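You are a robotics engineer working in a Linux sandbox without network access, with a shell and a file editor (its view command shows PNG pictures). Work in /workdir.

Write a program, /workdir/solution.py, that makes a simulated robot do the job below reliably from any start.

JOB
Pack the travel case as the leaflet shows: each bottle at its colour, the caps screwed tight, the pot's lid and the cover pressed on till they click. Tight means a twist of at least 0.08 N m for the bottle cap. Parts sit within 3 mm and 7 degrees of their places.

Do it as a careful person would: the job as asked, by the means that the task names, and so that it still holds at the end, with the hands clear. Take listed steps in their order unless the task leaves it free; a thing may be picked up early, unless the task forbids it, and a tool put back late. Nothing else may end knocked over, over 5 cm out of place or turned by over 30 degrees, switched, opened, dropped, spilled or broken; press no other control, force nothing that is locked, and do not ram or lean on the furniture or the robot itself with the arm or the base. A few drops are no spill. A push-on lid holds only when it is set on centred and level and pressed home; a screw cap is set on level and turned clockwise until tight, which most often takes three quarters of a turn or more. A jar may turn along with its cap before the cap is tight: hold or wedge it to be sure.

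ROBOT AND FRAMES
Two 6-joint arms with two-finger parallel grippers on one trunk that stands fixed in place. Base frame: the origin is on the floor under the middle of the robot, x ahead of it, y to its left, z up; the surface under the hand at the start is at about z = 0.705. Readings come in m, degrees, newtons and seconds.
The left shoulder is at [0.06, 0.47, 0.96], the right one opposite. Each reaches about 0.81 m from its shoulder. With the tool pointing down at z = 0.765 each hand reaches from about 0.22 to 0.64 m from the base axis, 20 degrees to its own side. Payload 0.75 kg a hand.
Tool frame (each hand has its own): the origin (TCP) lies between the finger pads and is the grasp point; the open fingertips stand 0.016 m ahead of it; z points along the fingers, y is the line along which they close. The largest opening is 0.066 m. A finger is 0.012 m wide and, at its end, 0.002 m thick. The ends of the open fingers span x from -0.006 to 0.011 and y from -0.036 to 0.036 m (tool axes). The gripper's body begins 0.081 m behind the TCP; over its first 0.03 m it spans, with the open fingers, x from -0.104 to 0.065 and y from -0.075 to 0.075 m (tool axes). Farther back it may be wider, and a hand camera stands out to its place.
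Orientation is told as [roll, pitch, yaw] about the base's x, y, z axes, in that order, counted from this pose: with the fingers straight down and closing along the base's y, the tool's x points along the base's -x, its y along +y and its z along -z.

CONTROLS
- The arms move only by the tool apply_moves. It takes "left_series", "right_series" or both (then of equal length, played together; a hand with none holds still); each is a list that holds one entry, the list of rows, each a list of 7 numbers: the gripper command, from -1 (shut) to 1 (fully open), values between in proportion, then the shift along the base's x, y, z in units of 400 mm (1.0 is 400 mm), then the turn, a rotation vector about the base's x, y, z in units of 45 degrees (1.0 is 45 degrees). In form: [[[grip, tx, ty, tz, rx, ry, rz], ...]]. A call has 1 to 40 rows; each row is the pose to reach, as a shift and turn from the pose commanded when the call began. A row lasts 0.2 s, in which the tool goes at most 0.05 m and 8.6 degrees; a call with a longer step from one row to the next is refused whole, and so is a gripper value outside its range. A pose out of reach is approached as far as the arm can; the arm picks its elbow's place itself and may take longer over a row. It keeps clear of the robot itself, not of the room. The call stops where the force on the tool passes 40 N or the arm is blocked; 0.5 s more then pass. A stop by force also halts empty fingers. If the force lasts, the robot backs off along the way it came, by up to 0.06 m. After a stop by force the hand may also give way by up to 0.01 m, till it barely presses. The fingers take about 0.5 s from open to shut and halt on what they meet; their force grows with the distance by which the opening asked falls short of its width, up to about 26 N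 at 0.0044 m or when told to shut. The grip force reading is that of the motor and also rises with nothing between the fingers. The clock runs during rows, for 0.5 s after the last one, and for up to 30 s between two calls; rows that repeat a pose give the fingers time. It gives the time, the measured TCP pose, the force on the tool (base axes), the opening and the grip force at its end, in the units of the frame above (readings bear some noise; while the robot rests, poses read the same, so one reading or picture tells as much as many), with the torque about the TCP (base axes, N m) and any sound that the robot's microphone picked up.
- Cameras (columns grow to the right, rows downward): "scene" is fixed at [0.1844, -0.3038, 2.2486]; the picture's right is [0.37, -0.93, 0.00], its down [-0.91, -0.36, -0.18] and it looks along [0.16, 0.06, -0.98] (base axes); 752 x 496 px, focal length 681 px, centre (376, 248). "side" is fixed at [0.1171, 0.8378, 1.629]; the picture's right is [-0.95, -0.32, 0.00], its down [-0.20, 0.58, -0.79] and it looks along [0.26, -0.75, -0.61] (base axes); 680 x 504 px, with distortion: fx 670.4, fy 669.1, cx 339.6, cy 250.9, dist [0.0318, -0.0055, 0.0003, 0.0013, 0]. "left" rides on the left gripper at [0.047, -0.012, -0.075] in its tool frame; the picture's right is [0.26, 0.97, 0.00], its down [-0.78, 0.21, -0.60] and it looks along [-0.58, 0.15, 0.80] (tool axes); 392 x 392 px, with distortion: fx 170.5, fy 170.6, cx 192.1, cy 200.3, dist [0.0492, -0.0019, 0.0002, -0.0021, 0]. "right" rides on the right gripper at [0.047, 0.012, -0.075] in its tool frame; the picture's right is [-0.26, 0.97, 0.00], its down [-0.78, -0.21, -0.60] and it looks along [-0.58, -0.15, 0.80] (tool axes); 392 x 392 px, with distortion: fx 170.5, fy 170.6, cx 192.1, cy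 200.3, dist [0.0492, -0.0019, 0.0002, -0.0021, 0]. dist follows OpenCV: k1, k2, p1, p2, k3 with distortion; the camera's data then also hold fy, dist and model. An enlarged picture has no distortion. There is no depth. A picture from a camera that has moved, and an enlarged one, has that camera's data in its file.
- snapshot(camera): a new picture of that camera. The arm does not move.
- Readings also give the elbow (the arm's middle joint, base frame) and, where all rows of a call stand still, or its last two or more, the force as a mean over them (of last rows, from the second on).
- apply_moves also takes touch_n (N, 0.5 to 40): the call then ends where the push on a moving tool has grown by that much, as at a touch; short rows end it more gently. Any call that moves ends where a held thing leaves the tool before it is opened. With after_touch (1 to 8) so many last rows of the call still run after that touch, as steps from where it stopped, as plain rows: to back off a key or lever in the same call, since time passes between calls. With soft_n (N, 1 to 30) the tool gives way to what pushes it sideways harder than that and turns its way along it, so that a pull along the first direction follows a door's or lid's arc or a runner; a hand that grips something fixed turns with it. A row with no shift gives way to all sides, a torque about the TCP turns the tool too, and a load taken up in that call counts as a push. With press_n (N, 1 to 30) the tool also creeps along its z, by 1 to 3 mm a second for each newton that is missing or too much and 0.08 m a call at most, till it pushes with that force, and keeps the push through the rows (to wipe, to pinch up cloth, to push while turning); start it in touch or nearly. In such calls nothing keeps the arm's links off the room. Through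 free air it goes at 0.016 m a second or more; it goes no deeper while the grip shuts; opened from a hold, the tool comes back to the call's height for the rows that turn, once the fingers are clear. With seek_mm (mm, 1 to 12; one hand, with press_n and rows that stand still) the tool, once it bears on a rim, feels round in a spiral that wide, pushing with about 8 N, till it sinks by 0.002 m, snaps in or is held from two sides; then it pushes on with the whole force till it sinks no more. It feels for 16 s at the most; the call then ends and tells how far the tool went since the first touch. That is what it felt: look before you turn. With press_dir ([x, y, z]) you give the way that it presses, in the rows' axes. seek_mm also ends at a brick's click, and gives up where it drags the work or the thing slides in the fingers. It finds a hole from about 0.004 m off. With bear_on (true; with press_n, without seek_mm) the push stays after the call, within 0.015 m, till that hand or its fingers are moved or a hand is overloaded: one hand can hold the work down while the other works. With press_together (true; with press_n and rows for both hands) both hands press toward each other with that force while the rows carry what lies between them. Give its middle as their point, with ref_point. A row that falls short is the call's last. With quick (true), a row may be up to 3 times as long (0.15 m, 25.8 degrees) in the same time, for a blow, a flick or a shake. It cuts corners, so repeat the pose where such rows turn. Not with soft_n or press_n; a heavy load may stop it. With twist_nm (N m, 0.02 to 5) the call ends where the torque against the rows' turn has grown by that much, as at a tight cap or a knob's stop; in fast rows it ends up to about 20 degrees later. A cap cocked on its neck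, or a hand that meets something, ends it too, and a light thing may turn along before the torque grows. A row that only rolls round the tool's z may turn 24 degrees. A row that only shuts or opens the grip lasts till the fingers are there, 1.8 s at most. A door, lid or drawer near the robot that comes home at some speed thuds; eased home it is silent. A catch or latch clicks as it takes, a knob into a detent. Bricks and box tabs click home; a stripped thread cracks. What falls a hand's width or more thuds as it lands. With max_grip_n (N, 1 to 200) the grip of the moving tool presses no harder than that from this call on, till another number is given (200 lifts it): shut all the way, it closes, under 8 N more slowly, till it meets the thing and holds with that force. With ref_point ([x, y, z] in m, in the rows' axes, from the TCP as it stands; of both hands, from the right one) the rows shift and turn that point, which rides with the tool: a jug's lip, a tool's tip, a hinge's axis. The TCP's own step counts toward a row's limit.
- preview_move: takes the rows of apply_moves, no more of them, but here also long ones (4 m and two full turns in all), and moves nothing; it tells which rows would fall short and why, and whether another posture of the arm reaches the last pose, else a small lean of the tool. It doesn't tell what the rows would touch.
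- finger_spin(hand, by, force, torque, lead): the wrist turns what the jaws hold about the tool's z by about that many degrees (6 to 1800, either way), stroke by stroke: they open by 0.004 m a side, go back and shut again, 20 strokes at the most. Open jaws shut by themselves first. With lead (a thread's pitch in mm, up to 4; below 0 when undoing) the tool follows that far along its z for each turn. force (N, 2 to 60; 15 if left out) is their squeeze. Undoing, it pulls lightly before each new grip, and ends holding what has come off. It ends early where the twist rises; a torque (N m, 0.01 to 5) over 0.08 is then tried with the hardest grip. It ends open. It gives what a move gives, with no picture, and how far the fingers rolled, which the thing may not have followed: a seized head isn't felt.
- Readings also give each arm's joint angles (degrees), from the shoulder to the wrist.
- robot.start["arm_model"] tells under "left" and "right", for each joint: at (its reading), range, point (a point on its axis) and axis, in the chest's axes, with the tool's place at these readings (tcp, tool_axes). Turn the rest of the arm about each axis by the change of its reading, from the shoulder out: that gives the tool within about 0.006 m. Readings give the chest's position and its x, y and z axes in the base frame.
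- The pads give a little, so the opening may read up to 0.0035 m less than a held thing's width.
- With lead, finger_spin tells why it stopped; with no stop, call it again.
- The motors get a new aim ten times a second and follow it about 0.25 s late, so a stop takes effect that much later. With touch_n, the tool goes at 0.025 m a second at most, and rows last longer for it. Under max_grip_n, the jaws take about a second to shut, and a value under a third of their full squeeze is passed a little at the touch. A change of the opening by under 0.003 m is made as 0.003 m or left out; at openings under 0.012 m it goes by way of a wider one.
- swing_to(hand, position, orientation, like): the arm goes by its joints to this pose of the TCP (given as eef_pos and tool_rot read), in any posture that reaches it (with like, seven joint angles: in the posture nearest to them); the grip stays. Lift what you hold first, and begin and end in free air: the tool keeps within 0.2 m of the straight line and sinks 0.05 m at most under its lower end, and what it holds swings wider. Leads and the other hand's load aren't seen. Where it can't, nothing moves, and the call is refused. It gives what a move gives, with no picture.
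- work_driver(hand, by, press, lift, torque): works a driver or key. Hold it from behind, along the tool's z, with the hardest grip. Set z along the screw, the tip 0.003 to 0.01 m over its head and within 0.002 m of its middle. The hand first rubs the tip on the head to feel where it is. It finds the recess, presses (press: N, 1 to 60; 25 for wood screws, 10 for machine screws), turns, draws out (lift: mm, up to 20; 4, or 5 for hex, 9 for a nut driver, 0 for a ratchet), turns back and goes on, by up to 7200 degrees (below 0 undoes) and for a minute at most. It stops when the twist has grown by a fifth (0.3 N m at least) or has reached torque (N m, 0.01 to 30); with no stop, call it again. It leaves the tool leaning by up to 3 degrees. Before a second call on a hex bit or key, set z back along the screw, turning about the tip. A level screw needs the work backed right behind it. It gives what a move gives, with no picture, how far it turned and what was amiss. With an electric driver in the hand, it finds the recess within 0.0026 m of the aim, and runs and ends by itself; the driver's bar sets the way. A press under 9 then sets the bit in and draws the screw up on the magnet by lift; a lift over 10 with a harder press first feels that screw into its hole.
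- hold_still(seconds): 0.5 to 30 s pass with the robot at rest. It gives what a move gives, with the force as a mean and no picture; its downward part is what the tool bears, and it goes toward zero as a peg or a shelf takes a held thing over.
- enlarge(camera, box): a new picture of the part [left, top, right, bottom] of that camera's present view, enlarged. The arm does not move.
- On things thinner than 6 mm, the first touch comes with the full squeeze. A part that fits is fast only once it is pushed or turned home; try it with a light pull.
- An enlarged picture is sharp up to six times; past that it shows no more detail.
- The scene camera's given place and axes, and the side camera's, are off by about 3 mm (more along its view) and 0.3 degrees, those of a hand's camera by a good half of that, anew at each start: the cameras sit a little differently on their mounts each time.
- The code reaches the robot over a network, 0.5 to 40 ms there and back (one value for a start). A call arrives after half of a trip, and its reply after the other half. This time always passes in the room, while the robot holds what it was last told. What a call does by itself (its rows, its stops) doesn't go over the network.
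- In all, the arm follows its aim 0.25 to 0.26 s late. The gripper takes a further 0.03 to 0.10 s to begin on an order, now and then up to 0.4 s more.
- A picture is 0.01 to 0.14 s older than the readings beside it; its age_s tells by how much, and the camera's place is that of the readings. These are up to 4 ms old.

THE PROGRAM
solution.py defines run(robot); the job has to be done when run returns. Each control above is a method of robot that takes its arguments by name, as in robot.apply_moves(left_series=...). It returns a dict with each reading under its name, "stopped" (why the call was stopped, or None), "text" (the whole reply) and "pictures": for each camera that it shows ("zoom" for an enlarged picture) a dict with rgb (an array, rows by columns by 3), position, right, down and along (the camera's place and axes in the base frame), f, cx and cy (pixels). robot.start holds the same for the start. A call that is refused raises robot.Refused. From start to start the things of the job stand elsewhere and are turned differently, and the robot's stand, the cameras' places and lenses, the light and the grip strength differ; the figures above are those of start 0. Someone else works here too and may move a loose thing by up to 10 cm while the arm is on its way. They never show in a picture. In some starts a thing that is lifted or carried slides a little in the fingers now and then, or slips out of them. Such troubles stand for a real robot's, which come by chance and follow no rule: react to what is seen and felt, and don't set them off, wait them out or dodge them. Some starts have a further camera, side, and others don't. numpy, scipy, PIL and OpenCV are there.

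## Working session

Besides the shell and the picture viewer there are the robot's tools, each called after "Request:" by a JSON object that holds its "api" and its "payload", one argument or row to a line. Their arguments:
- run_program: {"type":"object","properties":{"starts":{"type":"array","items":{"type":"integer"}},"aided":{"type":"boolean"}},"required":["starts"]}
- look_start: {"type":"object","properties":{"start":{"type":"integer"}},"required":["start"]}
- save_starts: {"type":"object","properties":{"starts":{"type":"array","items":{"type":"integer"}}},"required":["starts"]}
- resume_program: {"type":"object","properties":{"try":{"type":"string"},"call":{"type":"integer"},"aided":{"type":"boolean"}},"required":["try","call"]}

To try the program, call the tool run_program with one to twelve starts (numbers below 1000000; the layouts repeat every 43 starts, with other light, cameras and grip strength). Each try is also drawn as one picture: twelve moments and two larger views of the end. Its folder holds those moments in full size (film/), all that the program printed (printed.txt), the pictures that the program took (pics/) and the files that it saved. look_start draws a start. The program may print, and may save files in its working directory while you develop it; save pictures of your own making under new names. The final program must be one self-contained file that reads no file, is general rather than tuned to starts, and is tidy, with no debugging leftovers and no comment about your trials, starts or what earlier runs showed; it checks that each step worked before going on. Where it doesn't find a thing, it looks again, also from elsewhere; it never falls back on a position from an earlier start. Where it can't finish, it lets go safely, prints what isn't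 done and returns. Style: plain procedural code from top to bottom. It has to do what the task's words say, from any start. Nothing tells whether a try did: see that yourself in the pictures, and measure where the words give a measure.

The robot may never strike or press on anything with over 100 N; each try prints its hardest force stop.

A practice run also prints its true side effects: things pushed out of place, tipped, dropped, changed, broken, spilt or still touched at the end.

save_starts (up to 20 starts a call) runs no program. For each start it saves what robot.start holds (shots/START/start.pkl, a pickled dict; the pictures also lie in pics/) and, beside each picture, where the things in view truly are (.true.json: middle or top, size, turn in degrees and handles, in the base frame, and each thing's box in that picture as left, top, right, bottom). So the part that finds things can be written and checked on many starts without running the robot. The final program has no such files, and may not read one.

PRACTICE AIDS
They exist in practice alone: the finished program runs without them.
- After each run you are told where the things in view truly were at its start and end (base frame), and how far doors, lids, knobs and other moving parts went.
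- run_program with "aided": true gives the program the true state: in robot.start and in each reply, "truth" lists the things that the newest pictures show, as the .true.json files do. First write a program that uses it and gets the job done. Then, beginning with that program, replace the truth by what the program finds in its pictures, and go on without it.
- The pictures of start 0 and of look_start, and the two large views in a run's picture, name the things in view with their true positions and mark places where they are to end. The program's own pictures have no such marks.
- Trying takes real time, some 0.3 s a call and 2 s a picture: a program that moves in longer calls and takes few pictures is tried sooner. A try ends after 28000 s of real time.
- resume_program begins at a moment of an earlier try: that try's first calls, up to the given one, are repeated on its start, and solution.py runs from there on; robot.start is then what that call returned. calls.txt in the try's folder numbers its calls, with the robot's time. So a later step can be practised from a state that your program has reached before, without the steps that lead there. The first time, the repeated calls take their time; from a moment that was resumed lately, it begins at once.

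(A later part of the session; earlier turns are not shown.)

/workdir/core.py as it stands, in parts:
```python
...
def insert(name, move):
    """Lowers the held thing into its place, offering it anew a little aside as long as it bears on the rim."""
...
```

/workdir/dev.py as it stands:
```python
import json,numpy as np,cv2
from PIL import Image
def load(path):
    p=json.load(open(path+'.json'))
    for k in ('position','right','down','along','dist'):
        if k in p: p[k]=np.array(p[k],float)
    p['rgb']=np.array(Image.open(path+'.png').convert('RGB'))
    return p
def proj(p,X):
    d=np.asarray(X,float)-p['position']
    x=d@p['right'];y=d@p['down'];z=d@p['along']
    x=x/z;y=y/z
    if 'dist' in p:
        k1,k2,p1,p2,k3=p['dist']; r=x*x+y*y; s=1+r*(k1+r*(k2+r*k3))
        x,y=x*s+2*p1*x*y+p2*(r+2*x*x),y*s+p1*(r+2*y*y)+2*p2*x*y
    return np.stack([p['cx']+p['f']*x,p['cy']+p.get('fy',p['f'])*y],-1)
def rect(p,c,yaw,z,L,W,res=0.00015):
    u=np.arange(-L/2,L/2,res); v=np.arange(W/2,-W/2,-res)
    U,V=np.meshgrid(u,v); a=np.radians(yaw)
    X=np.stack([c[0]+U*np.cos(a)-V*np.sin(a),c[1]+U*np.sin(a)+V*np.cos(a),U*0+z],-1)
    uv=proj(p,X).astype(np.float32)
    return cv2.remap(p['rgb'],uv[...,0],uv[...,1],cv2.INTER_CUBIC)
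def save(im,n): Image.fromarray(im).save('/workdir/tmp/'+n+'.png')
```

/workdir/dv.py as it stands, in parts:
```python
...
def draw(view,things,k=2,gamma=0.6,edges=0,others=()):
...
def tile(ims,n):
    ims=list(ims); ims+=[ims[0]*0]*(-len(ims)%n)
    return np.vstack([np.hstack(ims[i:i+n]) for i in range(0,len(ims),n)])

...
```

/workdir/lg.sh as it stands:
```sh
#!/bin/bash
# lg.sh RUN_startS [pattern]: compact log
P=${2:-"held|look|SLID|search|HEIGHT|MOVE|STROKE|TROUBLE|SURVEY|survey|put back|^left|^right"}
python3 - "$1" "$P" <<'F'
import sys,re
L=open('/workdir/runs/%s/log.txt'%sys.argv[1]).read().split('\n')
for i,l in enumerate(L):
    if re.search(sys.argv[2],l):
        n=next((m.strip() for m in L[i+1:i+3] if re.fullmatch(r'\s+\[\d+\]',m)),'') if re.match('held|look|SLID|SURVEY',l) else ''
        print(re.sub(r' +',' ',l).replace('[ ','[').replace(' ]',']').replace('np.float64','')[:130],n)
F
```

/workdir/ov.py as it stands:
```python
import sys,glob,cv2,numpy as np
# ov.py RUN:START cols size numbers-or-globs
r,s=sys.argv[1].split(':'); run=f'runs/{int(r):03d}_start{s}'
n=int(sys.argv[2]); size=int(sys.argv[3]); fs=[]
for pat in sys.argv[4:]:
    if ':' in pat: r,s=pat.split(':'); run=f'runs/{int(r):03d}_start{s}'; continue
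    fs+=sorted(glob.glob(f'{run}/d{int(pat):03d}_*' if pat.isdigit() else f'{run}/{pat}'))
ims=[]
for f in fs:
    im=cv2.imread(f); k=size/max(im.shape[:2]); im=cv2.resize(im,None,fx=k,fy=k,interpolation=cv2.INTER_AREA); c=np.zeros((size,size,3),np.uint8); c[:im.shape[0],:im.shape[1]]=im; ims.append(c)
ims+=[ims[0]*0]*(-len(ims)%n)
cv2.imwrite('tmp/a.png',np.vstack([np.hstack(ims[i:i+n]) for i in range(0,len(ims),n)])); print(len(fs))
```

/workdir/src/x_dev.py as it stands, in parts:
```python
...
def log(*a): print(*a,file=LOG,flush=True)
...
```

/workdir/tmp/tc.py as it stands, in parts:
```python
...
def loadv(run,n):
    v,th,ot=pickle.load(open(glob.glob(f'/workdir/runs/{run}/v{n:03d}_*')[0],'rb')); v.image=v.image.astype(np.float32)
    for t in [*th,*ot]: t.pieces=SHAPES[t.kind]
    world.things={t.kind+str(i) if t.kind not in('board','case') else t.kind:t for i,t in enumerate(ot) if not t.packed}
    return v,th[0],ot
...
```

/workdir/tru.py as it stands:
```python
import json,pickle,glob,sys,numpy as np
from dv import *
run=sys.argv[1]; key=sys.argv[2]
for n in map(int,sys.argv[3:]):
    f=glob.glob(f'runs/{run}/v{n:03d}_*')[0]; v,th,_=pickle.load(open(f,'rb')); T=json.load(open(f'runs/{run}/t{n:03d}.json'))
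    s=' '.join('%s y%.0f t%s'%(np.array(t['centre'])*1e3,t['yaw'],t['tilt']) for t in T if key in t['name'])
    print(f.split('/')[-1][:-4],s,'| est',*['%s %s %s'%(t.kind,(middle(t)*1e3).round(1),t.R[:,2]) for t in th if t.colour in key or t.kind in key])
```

View /workdir/tmp/a.png

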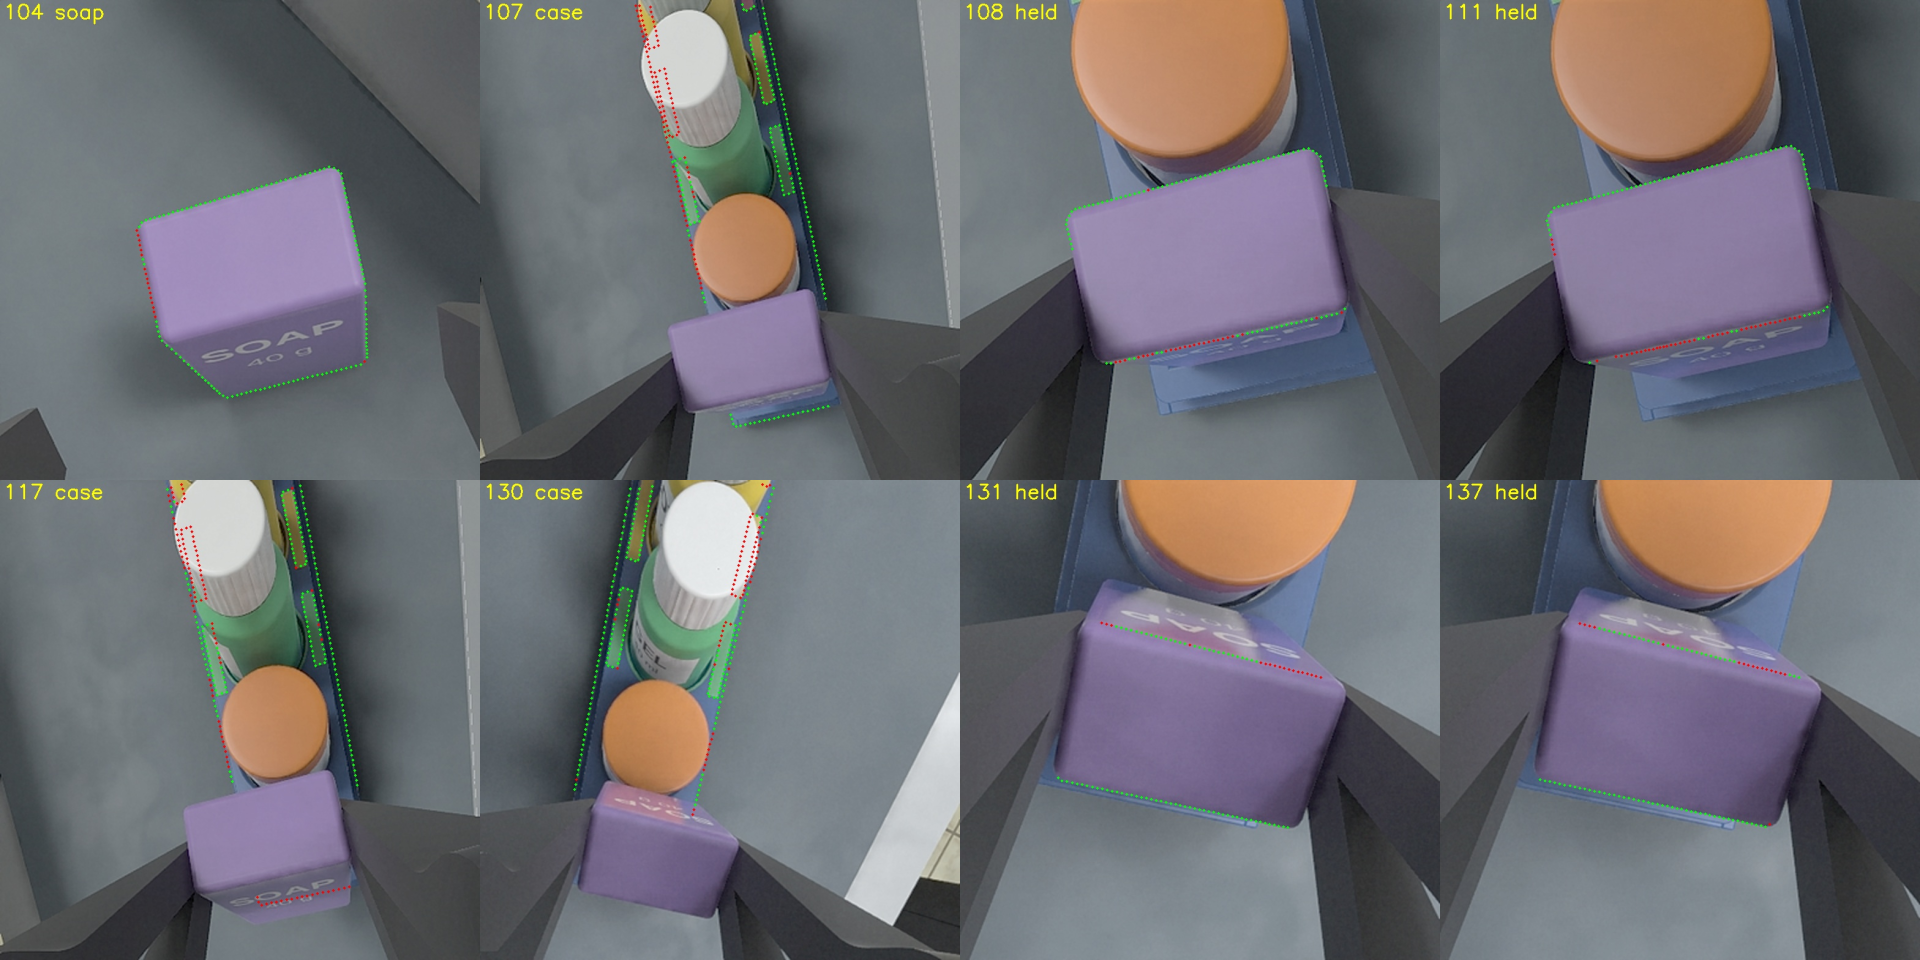

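```bash
cd /workdir && python3 ov.py 33:49 4 480 105 106 33:66 128 129 && python3 tru.py 033_start66 soap 127 128 129 131 132; grep -h -B1 "MOVE soap" runs/033_start*/log.txt | grep PLAN; cat dv.py | head -40
```

```text
4
v127_soap [309.  17. 739.] y-162 t0 | est soap [303.8  10.9 737.9] [0. 0. 1.]
v128_held [311.  18. 758.] y-162 t0 | est soap [311.   14.5 754.4] [-0.16 -0.06  0.98]
v129_held [431.  16. 796.] y-80 t11 | est soap [426.1  17.  791.1] [ 0.01 -0.01  1.  ]
v131_held [434.  17. 768.] y-80 t12 | est soap [429.7  18.8 763.6] [-0.01  0.    1.  ]
v132_held [436.  18. 801.] y-80 t12 | est soap [430.2  19.2 797.3] [-0.  0.  1.]
PLAN soap 4.0 [('r', 12, 40, -14)] 2 0.0
PLAN soap 6.1 [('r', 16, 36, -27)] 35 0.0
PLAN soap 7.8 [('r', 16, 36, -27)] 50 0.0
PLAN soap 4.0 [('r', 12, 47, -13)] 2 0.0
PLAN soap 8.8 [('l', 12, 33, 9), ('r', 14, 49, -6)] 14 0.0
PLAN soap 4.8 [('r', 14, 49, -6)] 2 0.0
PLAN soap 4.0 [('r', 12, 47, -24)] 2 0.0
PLAN soap 4.8 [('r', 13, 50, -6)] 5 0.0
PLAN soap 10.1 [('r', 39, 32, -21), ('r', 12, 47, -18)] 52 0.0
PLAN soap 4.0 [('r', 12, 47, -18)] 2 0.0
PLAN soap 4.5 [('l', 13, 43, 2)] 5 0.0
PLAN soap 6.3 [('l', 11, 43, 1)] 46 0.0
PLAN soap 6.9 [('r', 14, 43, 1)] 50 0.0
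PLAN soap 11.7 [('l', 17, 34, -4)] 14 0.0
PLAN soap 4.0 [('r', 12, 41, -4)] 2 0.0
PLAN soap 4.0 [('r', 12, 41, -20)] 3 0.0
"""development helpers"""
import pickle,json,glob,numpy as np,cv2,time,sys
import core as S
from core import *
from dev import save
np.set_printoptions(precision=2,suppress=True,linewidth=190)
S.DEBUG='-v' in sys.argv; S.log=lambda *a: S.DEBUG and print(*a); S.dump=S.state=S.save_state=lambda *a:None
class Fake:
    def __init__(s,start): s.start=start
def start(n): return pickle.load(open(f'/workdir/shots/{n}/start.pkl','rb'))
def truth(n):
    T={}
    for f in sorted(glob.glob(f'/workdir/shots/{n}/pics/000_*.true.json')):
        for t in json.load(open(f))['things']: T[t['name'],tuple(t['centre'])]=t
    return list(T.values())
KINDS={'travel case':('case','blue',.015),'pink travel bottle':('bottle','pink',.039),'yellow travel bottle':('bottle','yellow',.039),'green travel bottle':('bottle','green',.039),
 'travel cream pot':('pot','white',.018),'guest soap':('soap','purple',.028),'bottle cap':('cap','white',.009),'pot lid':('lid','orange',.0065),'clear case cover':('cover','clear',.048),'travel kit board':('board','dark',-.003),'travel case leaflet':('leaflet','white',.133)}
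def true_things(T,upright_only=False):
    out=[]
    for t in T:
        if t['name'] not in KINDS: continue
        k,c,h=KINDS[t['name']]; R=about(2,np.radians(t['yaw']))
        if t['tilt']>60:
            if upright_only: continue
            R=R@about(0,np.pi/2)
        out.append(new_thing(k,c,np.array(t['centre'])-R[:,2]*h,R))
    return out
def draw(view,things,k=2,gamma=0.6,edges=0,others=()):
    im=cv2.resize((255*(view.image/255)**gamma).astype(np.uint8),None,fx=k,fy=k,interpolation=cv2.INTER_CUBIC)
    for t in things:
        for corners,col in outlines(t):
            P,N=contour(view,corners); ok=in_sight(view,P,[] if t.kind=='finger' else [b for b in [*things,*others,*view.fingers] if b is not t and b.kind not in('board','case')])
            if not ok.any(): continue
            P,N=P[ok],N[ok]; uv=project(view,P); off=find_edges(view,P,N,col,edges) if edges else np.zeros(len(P))
            for u,o in zip(uv,off): cv2.circle(im,tuple(((u+.5)*k-.5).round().astype(int)),1 if k>1 else 0,(0,255,0) if abs(o)<1.2 else (255,0,0),-1)
    return im
def tile(ims,n):
    ims=list(ims); ims+=[ims[0]*0]*(-len(ims)%n)
    return np.vstack([np.hstack(ims[i:i+n]) for i in range(0,len(ims),n)])
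```

View /workdir/tmp/a.png

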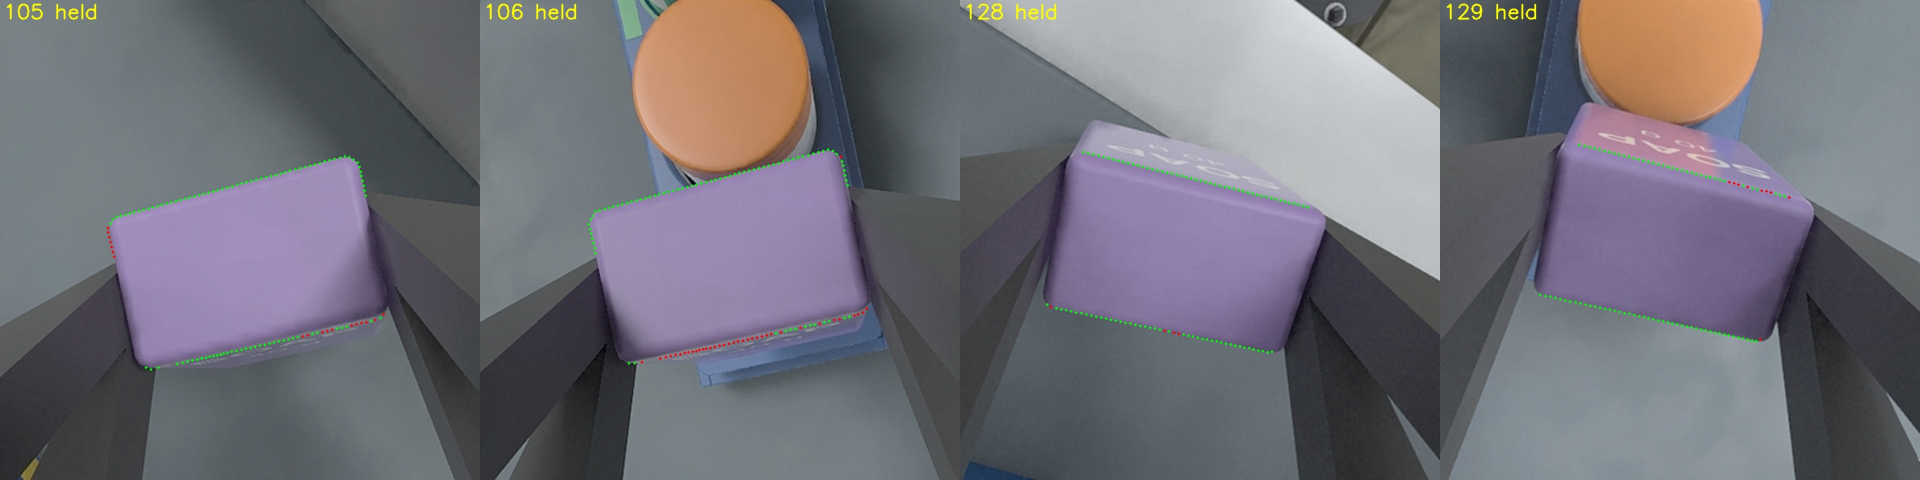

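```bash
cd /workdir && ./lg.sh 033_start49 "held soap|SLID|HEIGHT soap|TROUBLE|MOVE soap|look soap|look case" | tail -32 | head -28; echo; ./lg.sh 033_start66 "HEIGHT soap|TROUBLE|MOVE|look soap|SURVEY \['|guess soap|searched" | tail -62 | cut -c1-100 | awk 'NR>8' | uniq | head -50
```

```text
look soap [0. 0.7 -0.6] [-0. 0. -0.1] 0.95 [127]
held soap [-0.3 -0. 0.4] [-0. 0. -0.] 0.96 [128]
held soap [0.1 -0. -0.1] [0.1 0.2 -0.1] 0.61 [129]
SLID [0.7 -0. 3.] [-0. 11.3 -0.1] 1.00 [129]
look case [1.1 -0.5 0.3] [-0. -0. 0.4] 0.71 [130]
held soap [0.1 -0. 0.4] [-0.2 -0.1 0.1] 0.99 [131]
HEIGHT soap [0. 0. 0.] 0.0 13.0 [-2.6 0.9] 
held soap [-0.1 -0. 0.3] [-0.2 -0. -0.] 0.98 [132]
look case [0.5 0.3 -0.1] [0. -0. 0.2] 0.65 [133]
held soap [0. 0. 0.1] [0. 0. 0.1] 0.97 [134]
HEIGHT soap [0. 0. 0.] 0.0 12.7 [-1.5 1.1] 
held soap [-0. -0. 0.1] [-0. -0. -0.] 0.97 [135]
HEIGHT soap [1.3 -0. -0.] 0.0 12.9 [-1.4 0.8] 
held soap [0. 0. 0.7] [-0.2 -0.2 0.1] 0.96 [136]
HEIGHT soap [-0. 1.3 -0.] 0.0 10.9 [-4.8 1.7] 
held soap [-0.1 0. 0.5] [0.1 -0.1 0.] 0.94 [137]
HEIGHT soap [-1.3 0. 0.] 0.0 10.6 [-4.1 1.9] 
held soap [-0.1 0. 0.3] [0.1 -0.1 -0.] 0.92 [138]
HEIGHT soap [0. -1.3 0.] 0.0 10.7 [-2.3 0.8] 
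held soap [-0. 0. 0.2] [0.1 -0.1 0.] 0.91 [139]
look case [0.6 0.1 -0.2] [-0. -0. 0.2] 0.69 [140]
held soap [0. -0. -0.1] [-0. 0. -0.] 0.93 [141]
HEIGHT soap [2.6 0. -0.] 0.0 12.3 [1.4 -0.5] 
held soap [0.3 0. 0.] [0.1 -0. 0.1] 0.90 [142]
HEIGHT soap [1.6 2. -0.] 0.0 10.7 [-1.9 2.4] 
held soap [-0. 0. 0.7] [-0. -0.3 0.1] 0.85 [143]
HEIGHT soap [-0.6 2.5 0.] 0.0 9.0 [-4.2 3.6] 
look case [2.1 -0.6 -0.1] [-0. -0. 0.8] 0.57 [144]

 guess soap 0.13 0.03 [402.5 -196.5 739.] 1.0 
 guess soap 0.12 -0.05 [399.4 -193.5 729.] 0.0 
 guess soap 1.00 0.32 [341.2 -40.9 749.] 1.0 
 guess soap 0.25 0.04 [372.9 -43.7 729.1] -0.0 
 guess soap 0.24 0.05 [367.5 -44.3 739.] 1.0 
 guess soap 0.23 -0.06 [371.2 -38.2 722.] 0.0 
 guess soap 0.12 0.00 [343.2 -205.9 739.] 1.0 
TROUBLE no way was found to the next thing 
SURVEY ['soap'] [164]
 guess soap 0.28 0.09 [313.2 -49.9 729.] -0.0 
 guess soap 0.28 -0.02 [306. -43.3 722.] -0.0 
 guess soap 0.26 0.11 [314.3 -48.8 739.] 1.0 
 guess soap 0.23 0.07 [311. -60.2 722.] -0.0 
 guess soap 0.19 0.01 [309.4 -65.1 729.] 0.0 
 guess soap 0.17 0.17 [317.5 -62.6 738.9] 1.0 
 guess soap 0.12 0.04 [408.7 -185.5 739.] 1.0 
 guess soap 1.00 0.32 [341.1 -40.9 749.] 1.0 
 guess soap 0.33 0.00 [309.1 -42.7 722.] -0.0 
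 guess soap 0.27 0.13 [313.9 -48. 739.] 1.0 
 guess soap 0.25 0.07 [309.5 -50.2 729.] 0.0 
 guess soap 0.25 0.12 [313. -35.3 728.9] -0.0 
 guess soap 0.23 0.11 [315.7 -54. 721.9] 0.0 
 guess soap 0.22 0.08 [307.8 -43.4 739.] 1.0 
 guess soap 0.15 0.05 [399. -186.3 738.9] 1.0 
 guess soap 0.14 -0.03 [396.8 -179.1 729.] -0.0 
 guess soap 1.00 0.34 [341.2 -40.9 749.] 1.0 
 guess soap 0.22 0.08 [373.4 -43. 729.] -0.0 
 guess soap 0.22 0.06 [366.6 -43.3 739.] 1.0 
 guess soap 0.22 -0.07 [372.1 -33. 722.] -0.0 
 guess soap 0.13 0.07 [399.8 -180.1 739.2] 1.0 
 guess soap 0.13 -0.07 [403. -206.7 729.] -0.0 
 guess soap 0.12 0.00 [396.7 -186.4 739.] 1.0 
TROUBLE no way was found to the next thing 
SURVEY ['soap'] [165]
 guess soap 0.29 0.09 [313.3 -49.9 729.] -0.0 
 guess soap 0.27 -0.02 [306. -42.7 722.] 0.0 
 guess soap 0.26 0.10 [314. -48.8 739.] 1.0 
 guess soap 0.23 0.08 [310.7 -61. 722.] -0.0 
 guess soap 0.19 0.02 [306.4 -64.1 729.1] 0.0 
 guess soap 0.17 0.17 [317.6 -62.6 738.9] 1.0 
 guess soap 1.00 0.32 [341.2 -40.9 749.] 1.0 
 guess soap 0.33 0.00 [309.1 -42.9 722.] -0.0 
 guess soap 0.27 0.10 [314.1 -48.3 739.] 1.0 
 guess soap 0.26 0.12 [313.4 -36.5 728.9] -0.0 
 guess soap 0.25 0.07 [311.3 -50. 728.9] 0.0 
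 guess soap 0.22 0.30 [324. -45.1 738.9] 1.0 
 guess soap 0.22 0.11 [315.6 -54. 721.9] 0.0 
 guess soap 0.16 0.09 [402.2 -175.2 739.] 1.0 
 guess soap 1.00 0.30 [341.1 -40.9 749.] 1.0 
 guess soap 0.25 -0.06 [371.1 -37.4 722.] 0.0 
```

```bash
cd /workdir && python3 - <<'E'
import re,glob,collections
D=collections.defaultdict(list)
for f in glob.glob('runs/033_start*/log.txt')+glob.glob('runs/026_start*/log.txt'):
    for l in open(f):
        m=re.match(r'HEIGHT (?:\w+ )?(bottle|cap|pot|lid|soap|cover) \[.*?\] (?:-?[\d.]+ )?(-?[\d.]+) \[',l)
        if m: D[m[1]].append(float(m[2]))
for k,v in D.items(): print(k,len(v),' '.join('%.0f'%x for x in sorted(v)))
E
./lg.sh 033_start47 "PLAN|MOVE|TROUBLE|put back|HALT|SURVEY \['|^look|^held|SLID|HEIGHT| shut" | cut -c1-140 | head -70
```

```text
bottle 99 -2 -2 -2 -2 -2 -2 -2 -1 -1 -1 -1 -1 -1 -1 -1 -1 -1 -1 -1 -1 -1 -1 -1 -1 -1 -1 -1 -1 -1 -1 -1 -1 -1 -1 -1 -0 -0 -0 -0 -0 -0 -0 -0 -0 -0 -0 -0 -0 -0 -0 0 -0 0 0 0 0 0 0 0 0 0 1 1 1 1 1 1 1 1 1 1 8 20 21 21 21 21 21 21 21 22 22 22 22 22 22 22 23 23 23 23 23 23 23 23 24 27 27 30
cap 84 4 5 5 5 5 5 5 5 5 5 5 5 5 5 5 5 5 5 5 5 5 5 5 5 5 6 6 6 6 6 6 6 6 6 6 6 6 6 6 6 6 6 6 6 6 6 6 6 6 6 6 6 6 6 6 6 6 6 6 6 6 7 7 7 7 7 7 11 11 12 14 14 14 15 15 15 15 15 15 16 16 16 16 16
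pot 21 -1 -1 -1 -1 -1 -1 -1 -1 -1 -1 -1 -1 -1 -0 -0 -0 -0 -0 -0 0 0
lid 21 -4 -4 -3 -2 -1 -0 -0 -0 -0 -0 -0 -0 0 0 0 0 0 0 1 1 2
soap 56 -7 -2 -1 -1 -1 -1 -1 -1 -1 -1 -1 -1 -1 -1 -1 -1 -1 -1 0 1 9 11 11 11 11 12 12 13 13 13 13 13 13 13 13 13 14 14 14 15 15 15 16 16 16 17 17 17 18 18 18 19 19 19 19 19
cover 48 -1 -0 -0 -0 0 0 0 0 0 0 0 0 1 1 1 2 4 9 10 10 10 10 10 10 10 10 10 11 11 11 11 11 11 11 11 11 11 11 11 11 11 11 11 11 12 12 12 19
PLAN case 7.0 [('r', 6, 46, -14)] 2 0.0 
MOVE case right False 0.0485 t92 
look case [-1.7 -2.4 1.7] [0. -0. -0.3] 0.80 [2]
 shut t112 z38.5 [0. 0.3 0.5] [0.3 -0.1 -0.1] Fz1 Mz0.00 w55.4  
TROUBLE the case is not in the fingers as it should be 
held case [0.5 -0.4 -1.] [4.5 0.3 1.4] 0.24 [3]
PLAN case 7.0 [('r', 7, 46, -13)] 2 0.0 
MOVE case right False 0.0485 t133 
look case [4.4 3. 2.] [0. -0. -0.2] 0.82 [5]
 shut t150 z39.5 [-0.4 -0.9 -0.5] [-0. 0.2 -0.] Fz4 Mz-0.09 w55.4  
TROUBLE the case is not in the fingers as it should be 
held case [0.6 -0.2 0.] [1.6 0. 1.8] 0.29 [6]
PLAN case 8.2 [('r', 13, 47, -13)] 2 0.0 
MOVE case right False 0.0485 t171 
look case [-8. -6.8 5.6] [0. 0. 0.8] 0.28 [8]
TROUBLE the case is not where it was 
SURVEY ['case'] [9]
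PLAN case 9.7 [('r', 8, 41, -6)] 2 0.0 
MOVE case right False 0.0485 t192 
look case [0.5 0.1 1.2] [0. -0. 0.1] 0.84 [10]
 shut t216 z37.5 [-1.6 -0.6 0.] [-0.3 0.1 0.3] Fz1 Mz-0.09 w55.4  
TROUBLE the case is not in the fingers as it should be 
held case [-0.2 -0.2 -0.1] [0.4 -0.2 2.3] 0.19 [11]
SLID [-4.1 -0.8 12.6] [3.7 10.3 -0.6] 0.42 [11]
PLAN case 9.6 [('r', 9, 41, -6)] 2 0.0 
MOVE case right False 0.0485 t239 
look case [6.3 5.9 2.7] [0. -0. 0.1] 0.81 [13]
 shut t257 z38.0 [1.8 0.8 2.] [0.2 -0.7 -0.1] Fz4 Mz0.05 w55.4  
TROUBLE the case is not in the fingers as it should be 
held case [0.6 -0.3 -1.1] [3.2 -0.3 1.5] 0.33 [14]
PLAN case 11.0 [('r', 37, 41, -6)] 4 0.0 
MOVE case right False 0.0485 t280 
look case [5.7 5.6 2.7] [0. -0. -0.1] 0.83 [16]
 shut t297 z39.6 [-1.3 -1.4 0.3] [-0.2 0.2 -0.] Fz2 Mz0.03 w55.4  
TROUBLE the case is not in the fingers as it should be 
held case [0.3 -0.2 0.] [2.3 0.1 0.9] 0.41 [17]
PLAN case 11.5 [('r', 8, 41, -6)] 6 0.0 
MOVE case right False 0.0485 t320 
look case [0.3 -0.1 1.1] [0. -0. -0.] 0.83 [19]
 shut t336 z38.2 [-1.3 -1.7 -0.9] [-0.4 0.4 -0.] Fz4 Mz0.10 w55.4  
TROUBLE the case is not in the fingers as it should be 
held case [0. -0.2 -0.4] [0.5 -0.4 2.3] 0.21 [20]
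SLID [-4.2 -0.8 12.3] [3.7 10.2 -0.5] 0.43 [20]
PLAN case 11.4 [('r', 9, 41, -6)] 6 0.0 
MOVE case right False 0.0485 t360 
look case [6.4 5.9 2.8] [0. -0. -0.1] 0.79 [22]
 shut t380 z39.1 [1. -0.2 0.9] [0.3 -0.2 -0.3] Fz2 Mz-0.03 w55.4  
TROUBLE the case is not in the fingers as it should be 
held case [0.8 -0.3 -0.4] [2.5 -0.3 1.7] 0.32 [23]
SLID [4. -0.1 -5.9] [1.8 2. 1.5] 0.51 [23]
PLAN case 11.7 [('r', 24, 41, -6)] 6 0.0 
MOVE case right False 0.0485 t402 
look case [1.5 2.8 1.9] [0. -0. 0.1] 0.83 [25]
 shut t424 z35.8 [-0.7 0.6 0.7] [0.1 -0.1 -0.1] Fz3 Mz-0.07 w55.4  
TROUBLE the case is not in the fingers as it should be 
held case [-0.6 -0.2 0.] [-1. 0.3 0.9] 0.21 [26]
SLID [-7.5 -0.9 10.9] [2.9 -0.7 1.3] 0.43 [26]
PLAN case 11.6 [('r', 25, 41, -6)] 6 0.0 
MOVE case right False 0.0485 t448 
look case [6.7 8. 4.6] [0. -0. 0.] 0.75 [28]
 shut t463 z42.2 [-0.5 -1.3 -1.] [0.1 0. -0.2] Fz4 Mz-0.07 w55.4  
TROUBLE the case is not in the fingers as it should be 
held case [-0.1 -0.3 -2.5] [4.4 1.3 0.3] 0.37 [29]
PLAN case 11.8 [('l', 17, 39, -6)] 8 0.0 
MOVE case left False 0.0485 t488 
look case [-0.6 -0.4 0.4] [0. -0. -0.2] 0.84 [31]
 shut t508 z34.1 [0.4 -0.8 0.9] [-0.2 -0.3 0.3] Fz6 Mz-0.32 w48.6  
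held case [1.2 -0.1 -0.6] [0.5 0.5 0.1] 0.78 [32]
held case [0.2 -0. -0.1] [-0.1 0.1 -0.2] 0.77 [33]
PLAN bottle 5.3 [('l', 15, 40, 2)] 2 0.0 
```

```bash
cd /workdir && for s in 44 45 47 49 53 54 58 60 64 66 71 72; do echo -n "$s "; grep -E "^(left|right) " runs/033_start$s/log.txt | tr -s ' ' | tr '\n' ' '; echo; done; ./lg.sh 033_start47 "PLAN|MOVE|TROUBLE|put back|HALT|SURVEY \['|^look|SLID|HEIGHT|searched" | cut -c1-110 | sed -n '50,130p'
```

```text
44 left [ 0.7 -0.4 0.1 -2.1 2.3 -0. ] [11.5 6. 0.1] [ 46.8 -13.3 -73.6] right [ 0.7 0.2 -0.1 -2.6 -2.5 -1.5] [-7.1 4.4 -0.1] [ 46.7 11.8 -77.6] 
45 left [ 0.8 -0.3 0.3 -2.5 -0.9 -2.1] [-6.7 6. 0. ] [ 45.9 -11.5 -74.6] right [ 0.3 0.3 -0.7 -1.2 -1.8 -1.1] [-14.4 4.1 0.2] [ 48.1 14.4 -74.5] 
47 left [ 0.2 0.1 -0. -0.5 -1.7 2. ] [-4.4 -5.2 -0.1] [ 46. -12.8 -74.1] right [ 0.1 -0.2 -1.1 -4.2 -1. 2.7] [-13.9 5.9 1. ] [ 46.2 12.6 -71.6] 
49 left [-0. -0.2 -0.3 1.2 1.3 -1.4] [0.3 1.3 0.1] [ 45.5 -12.6 -74.2] right [-0.4 0.1 -0.6 2.7 1. -0.5] [ 3.8 -3.8 -0.1] [ 46.2 13.3 -77.6] 
53 left [-0.5 -0. 0.5 1.2 0.4 0.2] [ 1.9 -4.8 -0.1] [ 45.9 -11.2 -74.4] right [-0.3 0. -0.5 1.6 -2.9 -2.3] [-14.2 -8.5 -0.1] [ 48.2 10.8 -73.5] 
54 left [-0.8 0.3 -0.1 2.7 -0.9 1.1] [-12. -3.3 -0. ] [ 48.7 -12.8 -76.2] right [-0.2 -0.1 -0. 0.4 0.6 -3.3] [-6.1 -1.1 0. ] [ 47.3 12.8 -78.7] 
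58 left [-1.1 0.2 -0.3 3.4 -1.2 -3.5] [-9.3 -8.7 0.1] [ 48.1 -13.7 -76.9] right [-0.5 -0.3 0. 2.5 1.1 -0.2] [ 2.2 -11.7 0.2] [ 46.1 11.8 -73.3] 
60 left [ 0.7 -0.2 0.1 -2.2 -0.5 3.5] [ 0. 2.1 -0. ] [ 47.9 -11.4 -78. ] right [ 0.7 0.2 -0.1 -2.9 -0. 1.1] [-1.3 3.4 0.1] [ 48.2 13.1 -77.3] 
64 left [-1.2 0.2 -0.2 5.1 -0.5 -2.4] [-6.6 -6.6 -0. ] [ 48.4 -13.8 -78.5] right [ 0.6 -0. 0.2 -2.4 -0.3 -0.3] [-3. 1. -0.2] [ 48.3 11.3 -78. ] 
66 left [ 0.6 -0.1 -0.2 -1.6 1. -2.8] [-3.5 -4.4 0.1] [ 47.1 -13.7 -78.9] right [ 0.4 -0. 0. -0.7 -0.3 -1.9] [-5.5 -7.5 0.1] [ 45.8 13.1 -74.5] 
71 left [-0.3 -0.3 0.4 2.1 0.5 1. ] [ 0.3 0.1 -0.1] [ 46.2 -11.1 -74.4] right [-0.7 -0.1 -0.1 2.9 0.4 2.8] [ 2.1 -1. -0. ] [ 47.2 11.4 -75.2] 
72 left [ 1.4 0. -0.7 -3.4 0.3 0.7] [-6. 8.5 -0. ] [ 48.5 -11.1 -78. ] right [-0.7 -0.1 -0.1 2.3 0.5 -1.6] [-0.4 4.5 0. ] [ 49.1 11.9 -76.8] 
PLAN bottle 5.3 [('l', 15, 40, 2)] 2 0.0 
MOVE pink bottle left True 0.032 t532 
look pink bottle [-0.6 -0.3 -0.8] [-0. 0. -0.] 1.00 [35]
look case [-0.8 0.7 0.2] [0. -0. 0.4] 0.81 [38]
HEIGHT pink bottle [0. 0. 0.] 0.0 -0.5 [1.4 1.3] 
look case [0.7 -0.3 0.5] [-0. -0. -0.3] 0.78 [40]
look pink bottle [-0.5 0. -0.6] [-0. -0. 0.] 0.94 [41]
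PLAN bottle 6.2 [('r', 16, 39, -2)] 16 0.0 
MOVE yellow bottle right True 0.032 t594 
look yellow bottle [2.7 2.8 0.8] [-0. -0. -0.] 0.80 [43]
SLID [4.3 -0.3 -6.7] [-2.2 17.1 -0.6] 0.42 [44]
look case [1.7 4.1 0.7] [0. -0. 0.5] 0.76 [46]
SLID [4.2 -0.1 -5.7] [-1.2 17.4 -0.3] 0.59 [47]
HEIGHT yellow bottle [0. 0. 0.] 0.0 8.4 [-15.1 -1.8] 
look case [-2.5 -1. -0.6] [0. 0. 0.1] 0.71 [48]
look yellow bottle [0.5 -0.3 0.] [0. -0. -0.] 0.90 [49]
PLAN bottle 4.8 [('l', 13, 39, -6)] 2 0.0 
MOVE green bottle left True 0.032 t652 
look green bottle [0. -0.8 -0.3] [-0. -0. -0.] 1.00 [51]
look case [-0.3 -0.2 -0.4] [0. -0. -0.1] 0.89 [54]
HEIGHT green bottle [0. 0. 0.] 0.0 -0.5 [1.3 0.7] 
look case [0.8 -0.2 -0.2] [-0. -0. -0.] 0.84 [56]
look green bottle [0.1 0. -0.3] [-0. 0. 0.] 0.93 [57]
PLAN cap 5.5 [('l', 0, 39, 2)] 27 0.0 
MOVE pink cap left True 0.025 t720 
look pink cap [0.3 -0.5 0.2] [-0. 0. 0.] 1.00 [59]
look case [0.3 -0.3 0.5] [0. -0. 0.] 0.82 [62]
look pink bottle [-0.6 -0. -0.2] [0. 0. -0.] 0.80 [63]
HEIGHT pink cap [0. 0. 0.] 0.0 5.6 [1.1 0.2] 
SLID [-0.6 -0. -5.1] [-0.2 1.3 -0.] 1.00 [71]
SLID [0.8 0. -8.2] [-0.3 -2.4 0.] 1.00 [73]
look pink cap [0.7 -2.3 -0.4] [-0. -0. -0.] 1.00 [74]
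look case [-2.5 2. -0.2] [0. -0. -0.1] 0.81 [75]
look pink cap [-0.2 0.1 0.1] [-0. 0. -0.] 1.00 [76]
PLAN cap 13.0 [('l', 0, 47, 12), ('l', 0, 39, -2)] 297 0.0 
MOVE yellow cap left False 0.025 t916 
look yellow cap [-0. -0.5 0.9] [-0.8 -0.7 -10.] 0.80 [78]
PLAN cap 8.1 [('l', 0, 39, -2)] 26 0.0 
MOVE yellow cap left True 0.025 t970 
look yellow cap [-2.4 1. -0.2] [-0. 0. -0.] 1.00 [82]
look case [-0.3 0.6 -0.1] [-0. -0. 0.1] 0.89 [85]
look yellow bottle [0.6 -0.3 -0.4] [0. 0. -0.] 0.90 [86]
HEIGHT yellow cap [0. 0. 0.] 0.0 6.0 [0.7 0.4] 
SLID [-0.1 -0. -4.6] [-0.1 -1.5 -0.] 0.98 [92]
SLID [0.9 -0. -5.6] [0.4 0.8 0.] 1.00 [94]
look yellow cap [-0.5 -2.1 0.2] [0. 0. -0.] 0.98 [95]
look case [0.3 0.4 0.2] [0. -0. -0.1] 0.84 [96]
look yellow cap [-0.5 -0.5 0.1] [0. 0. -0.] 1.00 [97]
PLAN cap 5.8 [('r', 0, 39, -6)] 27 0.0 
MOVE green cap right True 0.025 t1125 
look green cap [1.3 5.8 2.7] [-9.8 -0.7 1.3] 0.61 [99]
searched green cap ((0.9814814814814815), array([0.6, 7.8, 0.5])) 
SLID [4.9 -0.1 -9.3] [0.4 -19.7 -0.] 0.58 [100]
SLID [1.6 -0.3 -3.6] [-1.9 -5.5 -0.3] 0.71 [101]
look case [3.7 2.9 -0.3] [0. -0. -0.] 0.79 [102]
look green bottle [0.5 -0.5 -0.] [-0. -0. -0.] 0.07 [103]
HEIGHT green cap [0. 0. 0.] 0.0 15.7 [0.1 0.7] 
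look case [0.6 0.5 0.4] [-0. -0. -0.2] 0.72 [106]
look green bottle [-0.9 -0.3 -0.] [-0. 0. -0.] 0.53 [107]
HEIGHT green cap [0. 0. 0.] 0.0 16.5 [-0.3 -0.5] 
HEIGHT green cap [1.3 0. -0.] 0.0 14.7 [0.9 0.8] 
HEIGHT green cap [0. 1.3 -0.] 0.0 15.5 [-0.7 1.7] 
HEIGHT green cap [-1.3 -0. 0.] 0.0 16.1 [-1.1 1.] 
HEIGHT green cap [-0. -1.3 0.] 0.0 14.8 [-0.1 -0.1] 
look case [0.8 0.7 -0.1] [0. -0. -0.1] 0.76 [114]
look green bottle [0.3 0. 0.] [-0. 0. 0.] 0.53 [115]
HEIGHT green cap [2.6 0. -0.] 0.0 13.9 [2.3 1.] 
HEIGHT green cap [1.6 2. 0.] 0.0 15.0 [1.2 1.6] 
HEIGHT green cap [-0.6 2.5 -0.] 0.0 15.1 [-0.6 2.3] 
HEIGHT green cap [-2.3 1.1 0.] 0.0 14.9 [-2.5 2.2] 
HEIGHT green cap [-2.3 -1.1 -0.] 0.0 15.1 [-2.6 0.6] 
HEIGHT green cap [-0.6 -2.5 -0.] 0.0 13.8 [-0.7 -1.1] 
HEIGHT green cap [1.6 -2. -0.] 0.0 13.6 [0.8 -1.] 
TROUBLE the green cap does not go into its place 
HALT 2 [63.7 43.1 104.7 -39.3 33.3 -67.1] [64.1 33.1 102.1 -33.9 44.7 -76.5] ["right hand out of reach, approa
 put back: something is under the green cap 
SURVEY ['green cap'] [124]
PLAN cap 15.1 [('r', 17, 44, -24), ('r', 0, 39, -5)] 414 0.0 
MOVE green cap right False 0.025 t1308 
look green cap [0.1 0.4 0.1] [0. -0. -3.7] 0.48 [125]
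searched green cap ((0.6140350877192983), array([-9. , 3.1, -3.8])) 
```

```bash
cd /workdir && ls runs/033_start47/pics | head -30 | tr '\n' ' '; cat > tmp/t47.py <<'E'
import sys; sys.path.insert(0,'/workdir')
from tmp.tc import *
ims=[]
for n in (2,3,43,44,99,100,51,52):
    v,t,ot=loadv('033_start47',n)
    ims.append(cv2.resize(draw(v,[t,*v.fingers],2,edges=3,others=ot),(480,480),interpolation=cv2.INTER_AREA))
cv2.imwrite('/workdir/tmp/a.png',tile(ims,4)[...,::-1])
E
python3 tmp/t47.py
```

```text
000_left.json 000_left.png 000_right.json 000_right.png 000_scene.json 000_scene.png 000_side.json 000_side.png 006_zoom.json 006_zoom.png 007_zoom.json 007_zoom.png 009_zoom.json 009_zoom.png 010_scene.json 010_scene.png 011_zoom.json 011_zoom.png 012_zoom.json 012_zoom.png 013_zoom.json 013_zoom.png 015_zoom.json 015_zoom.png 016_zoom.json 016_zoom.png 017_zoom.json 017_zoom.png 018_zoom.json 018_zoom.png 
```

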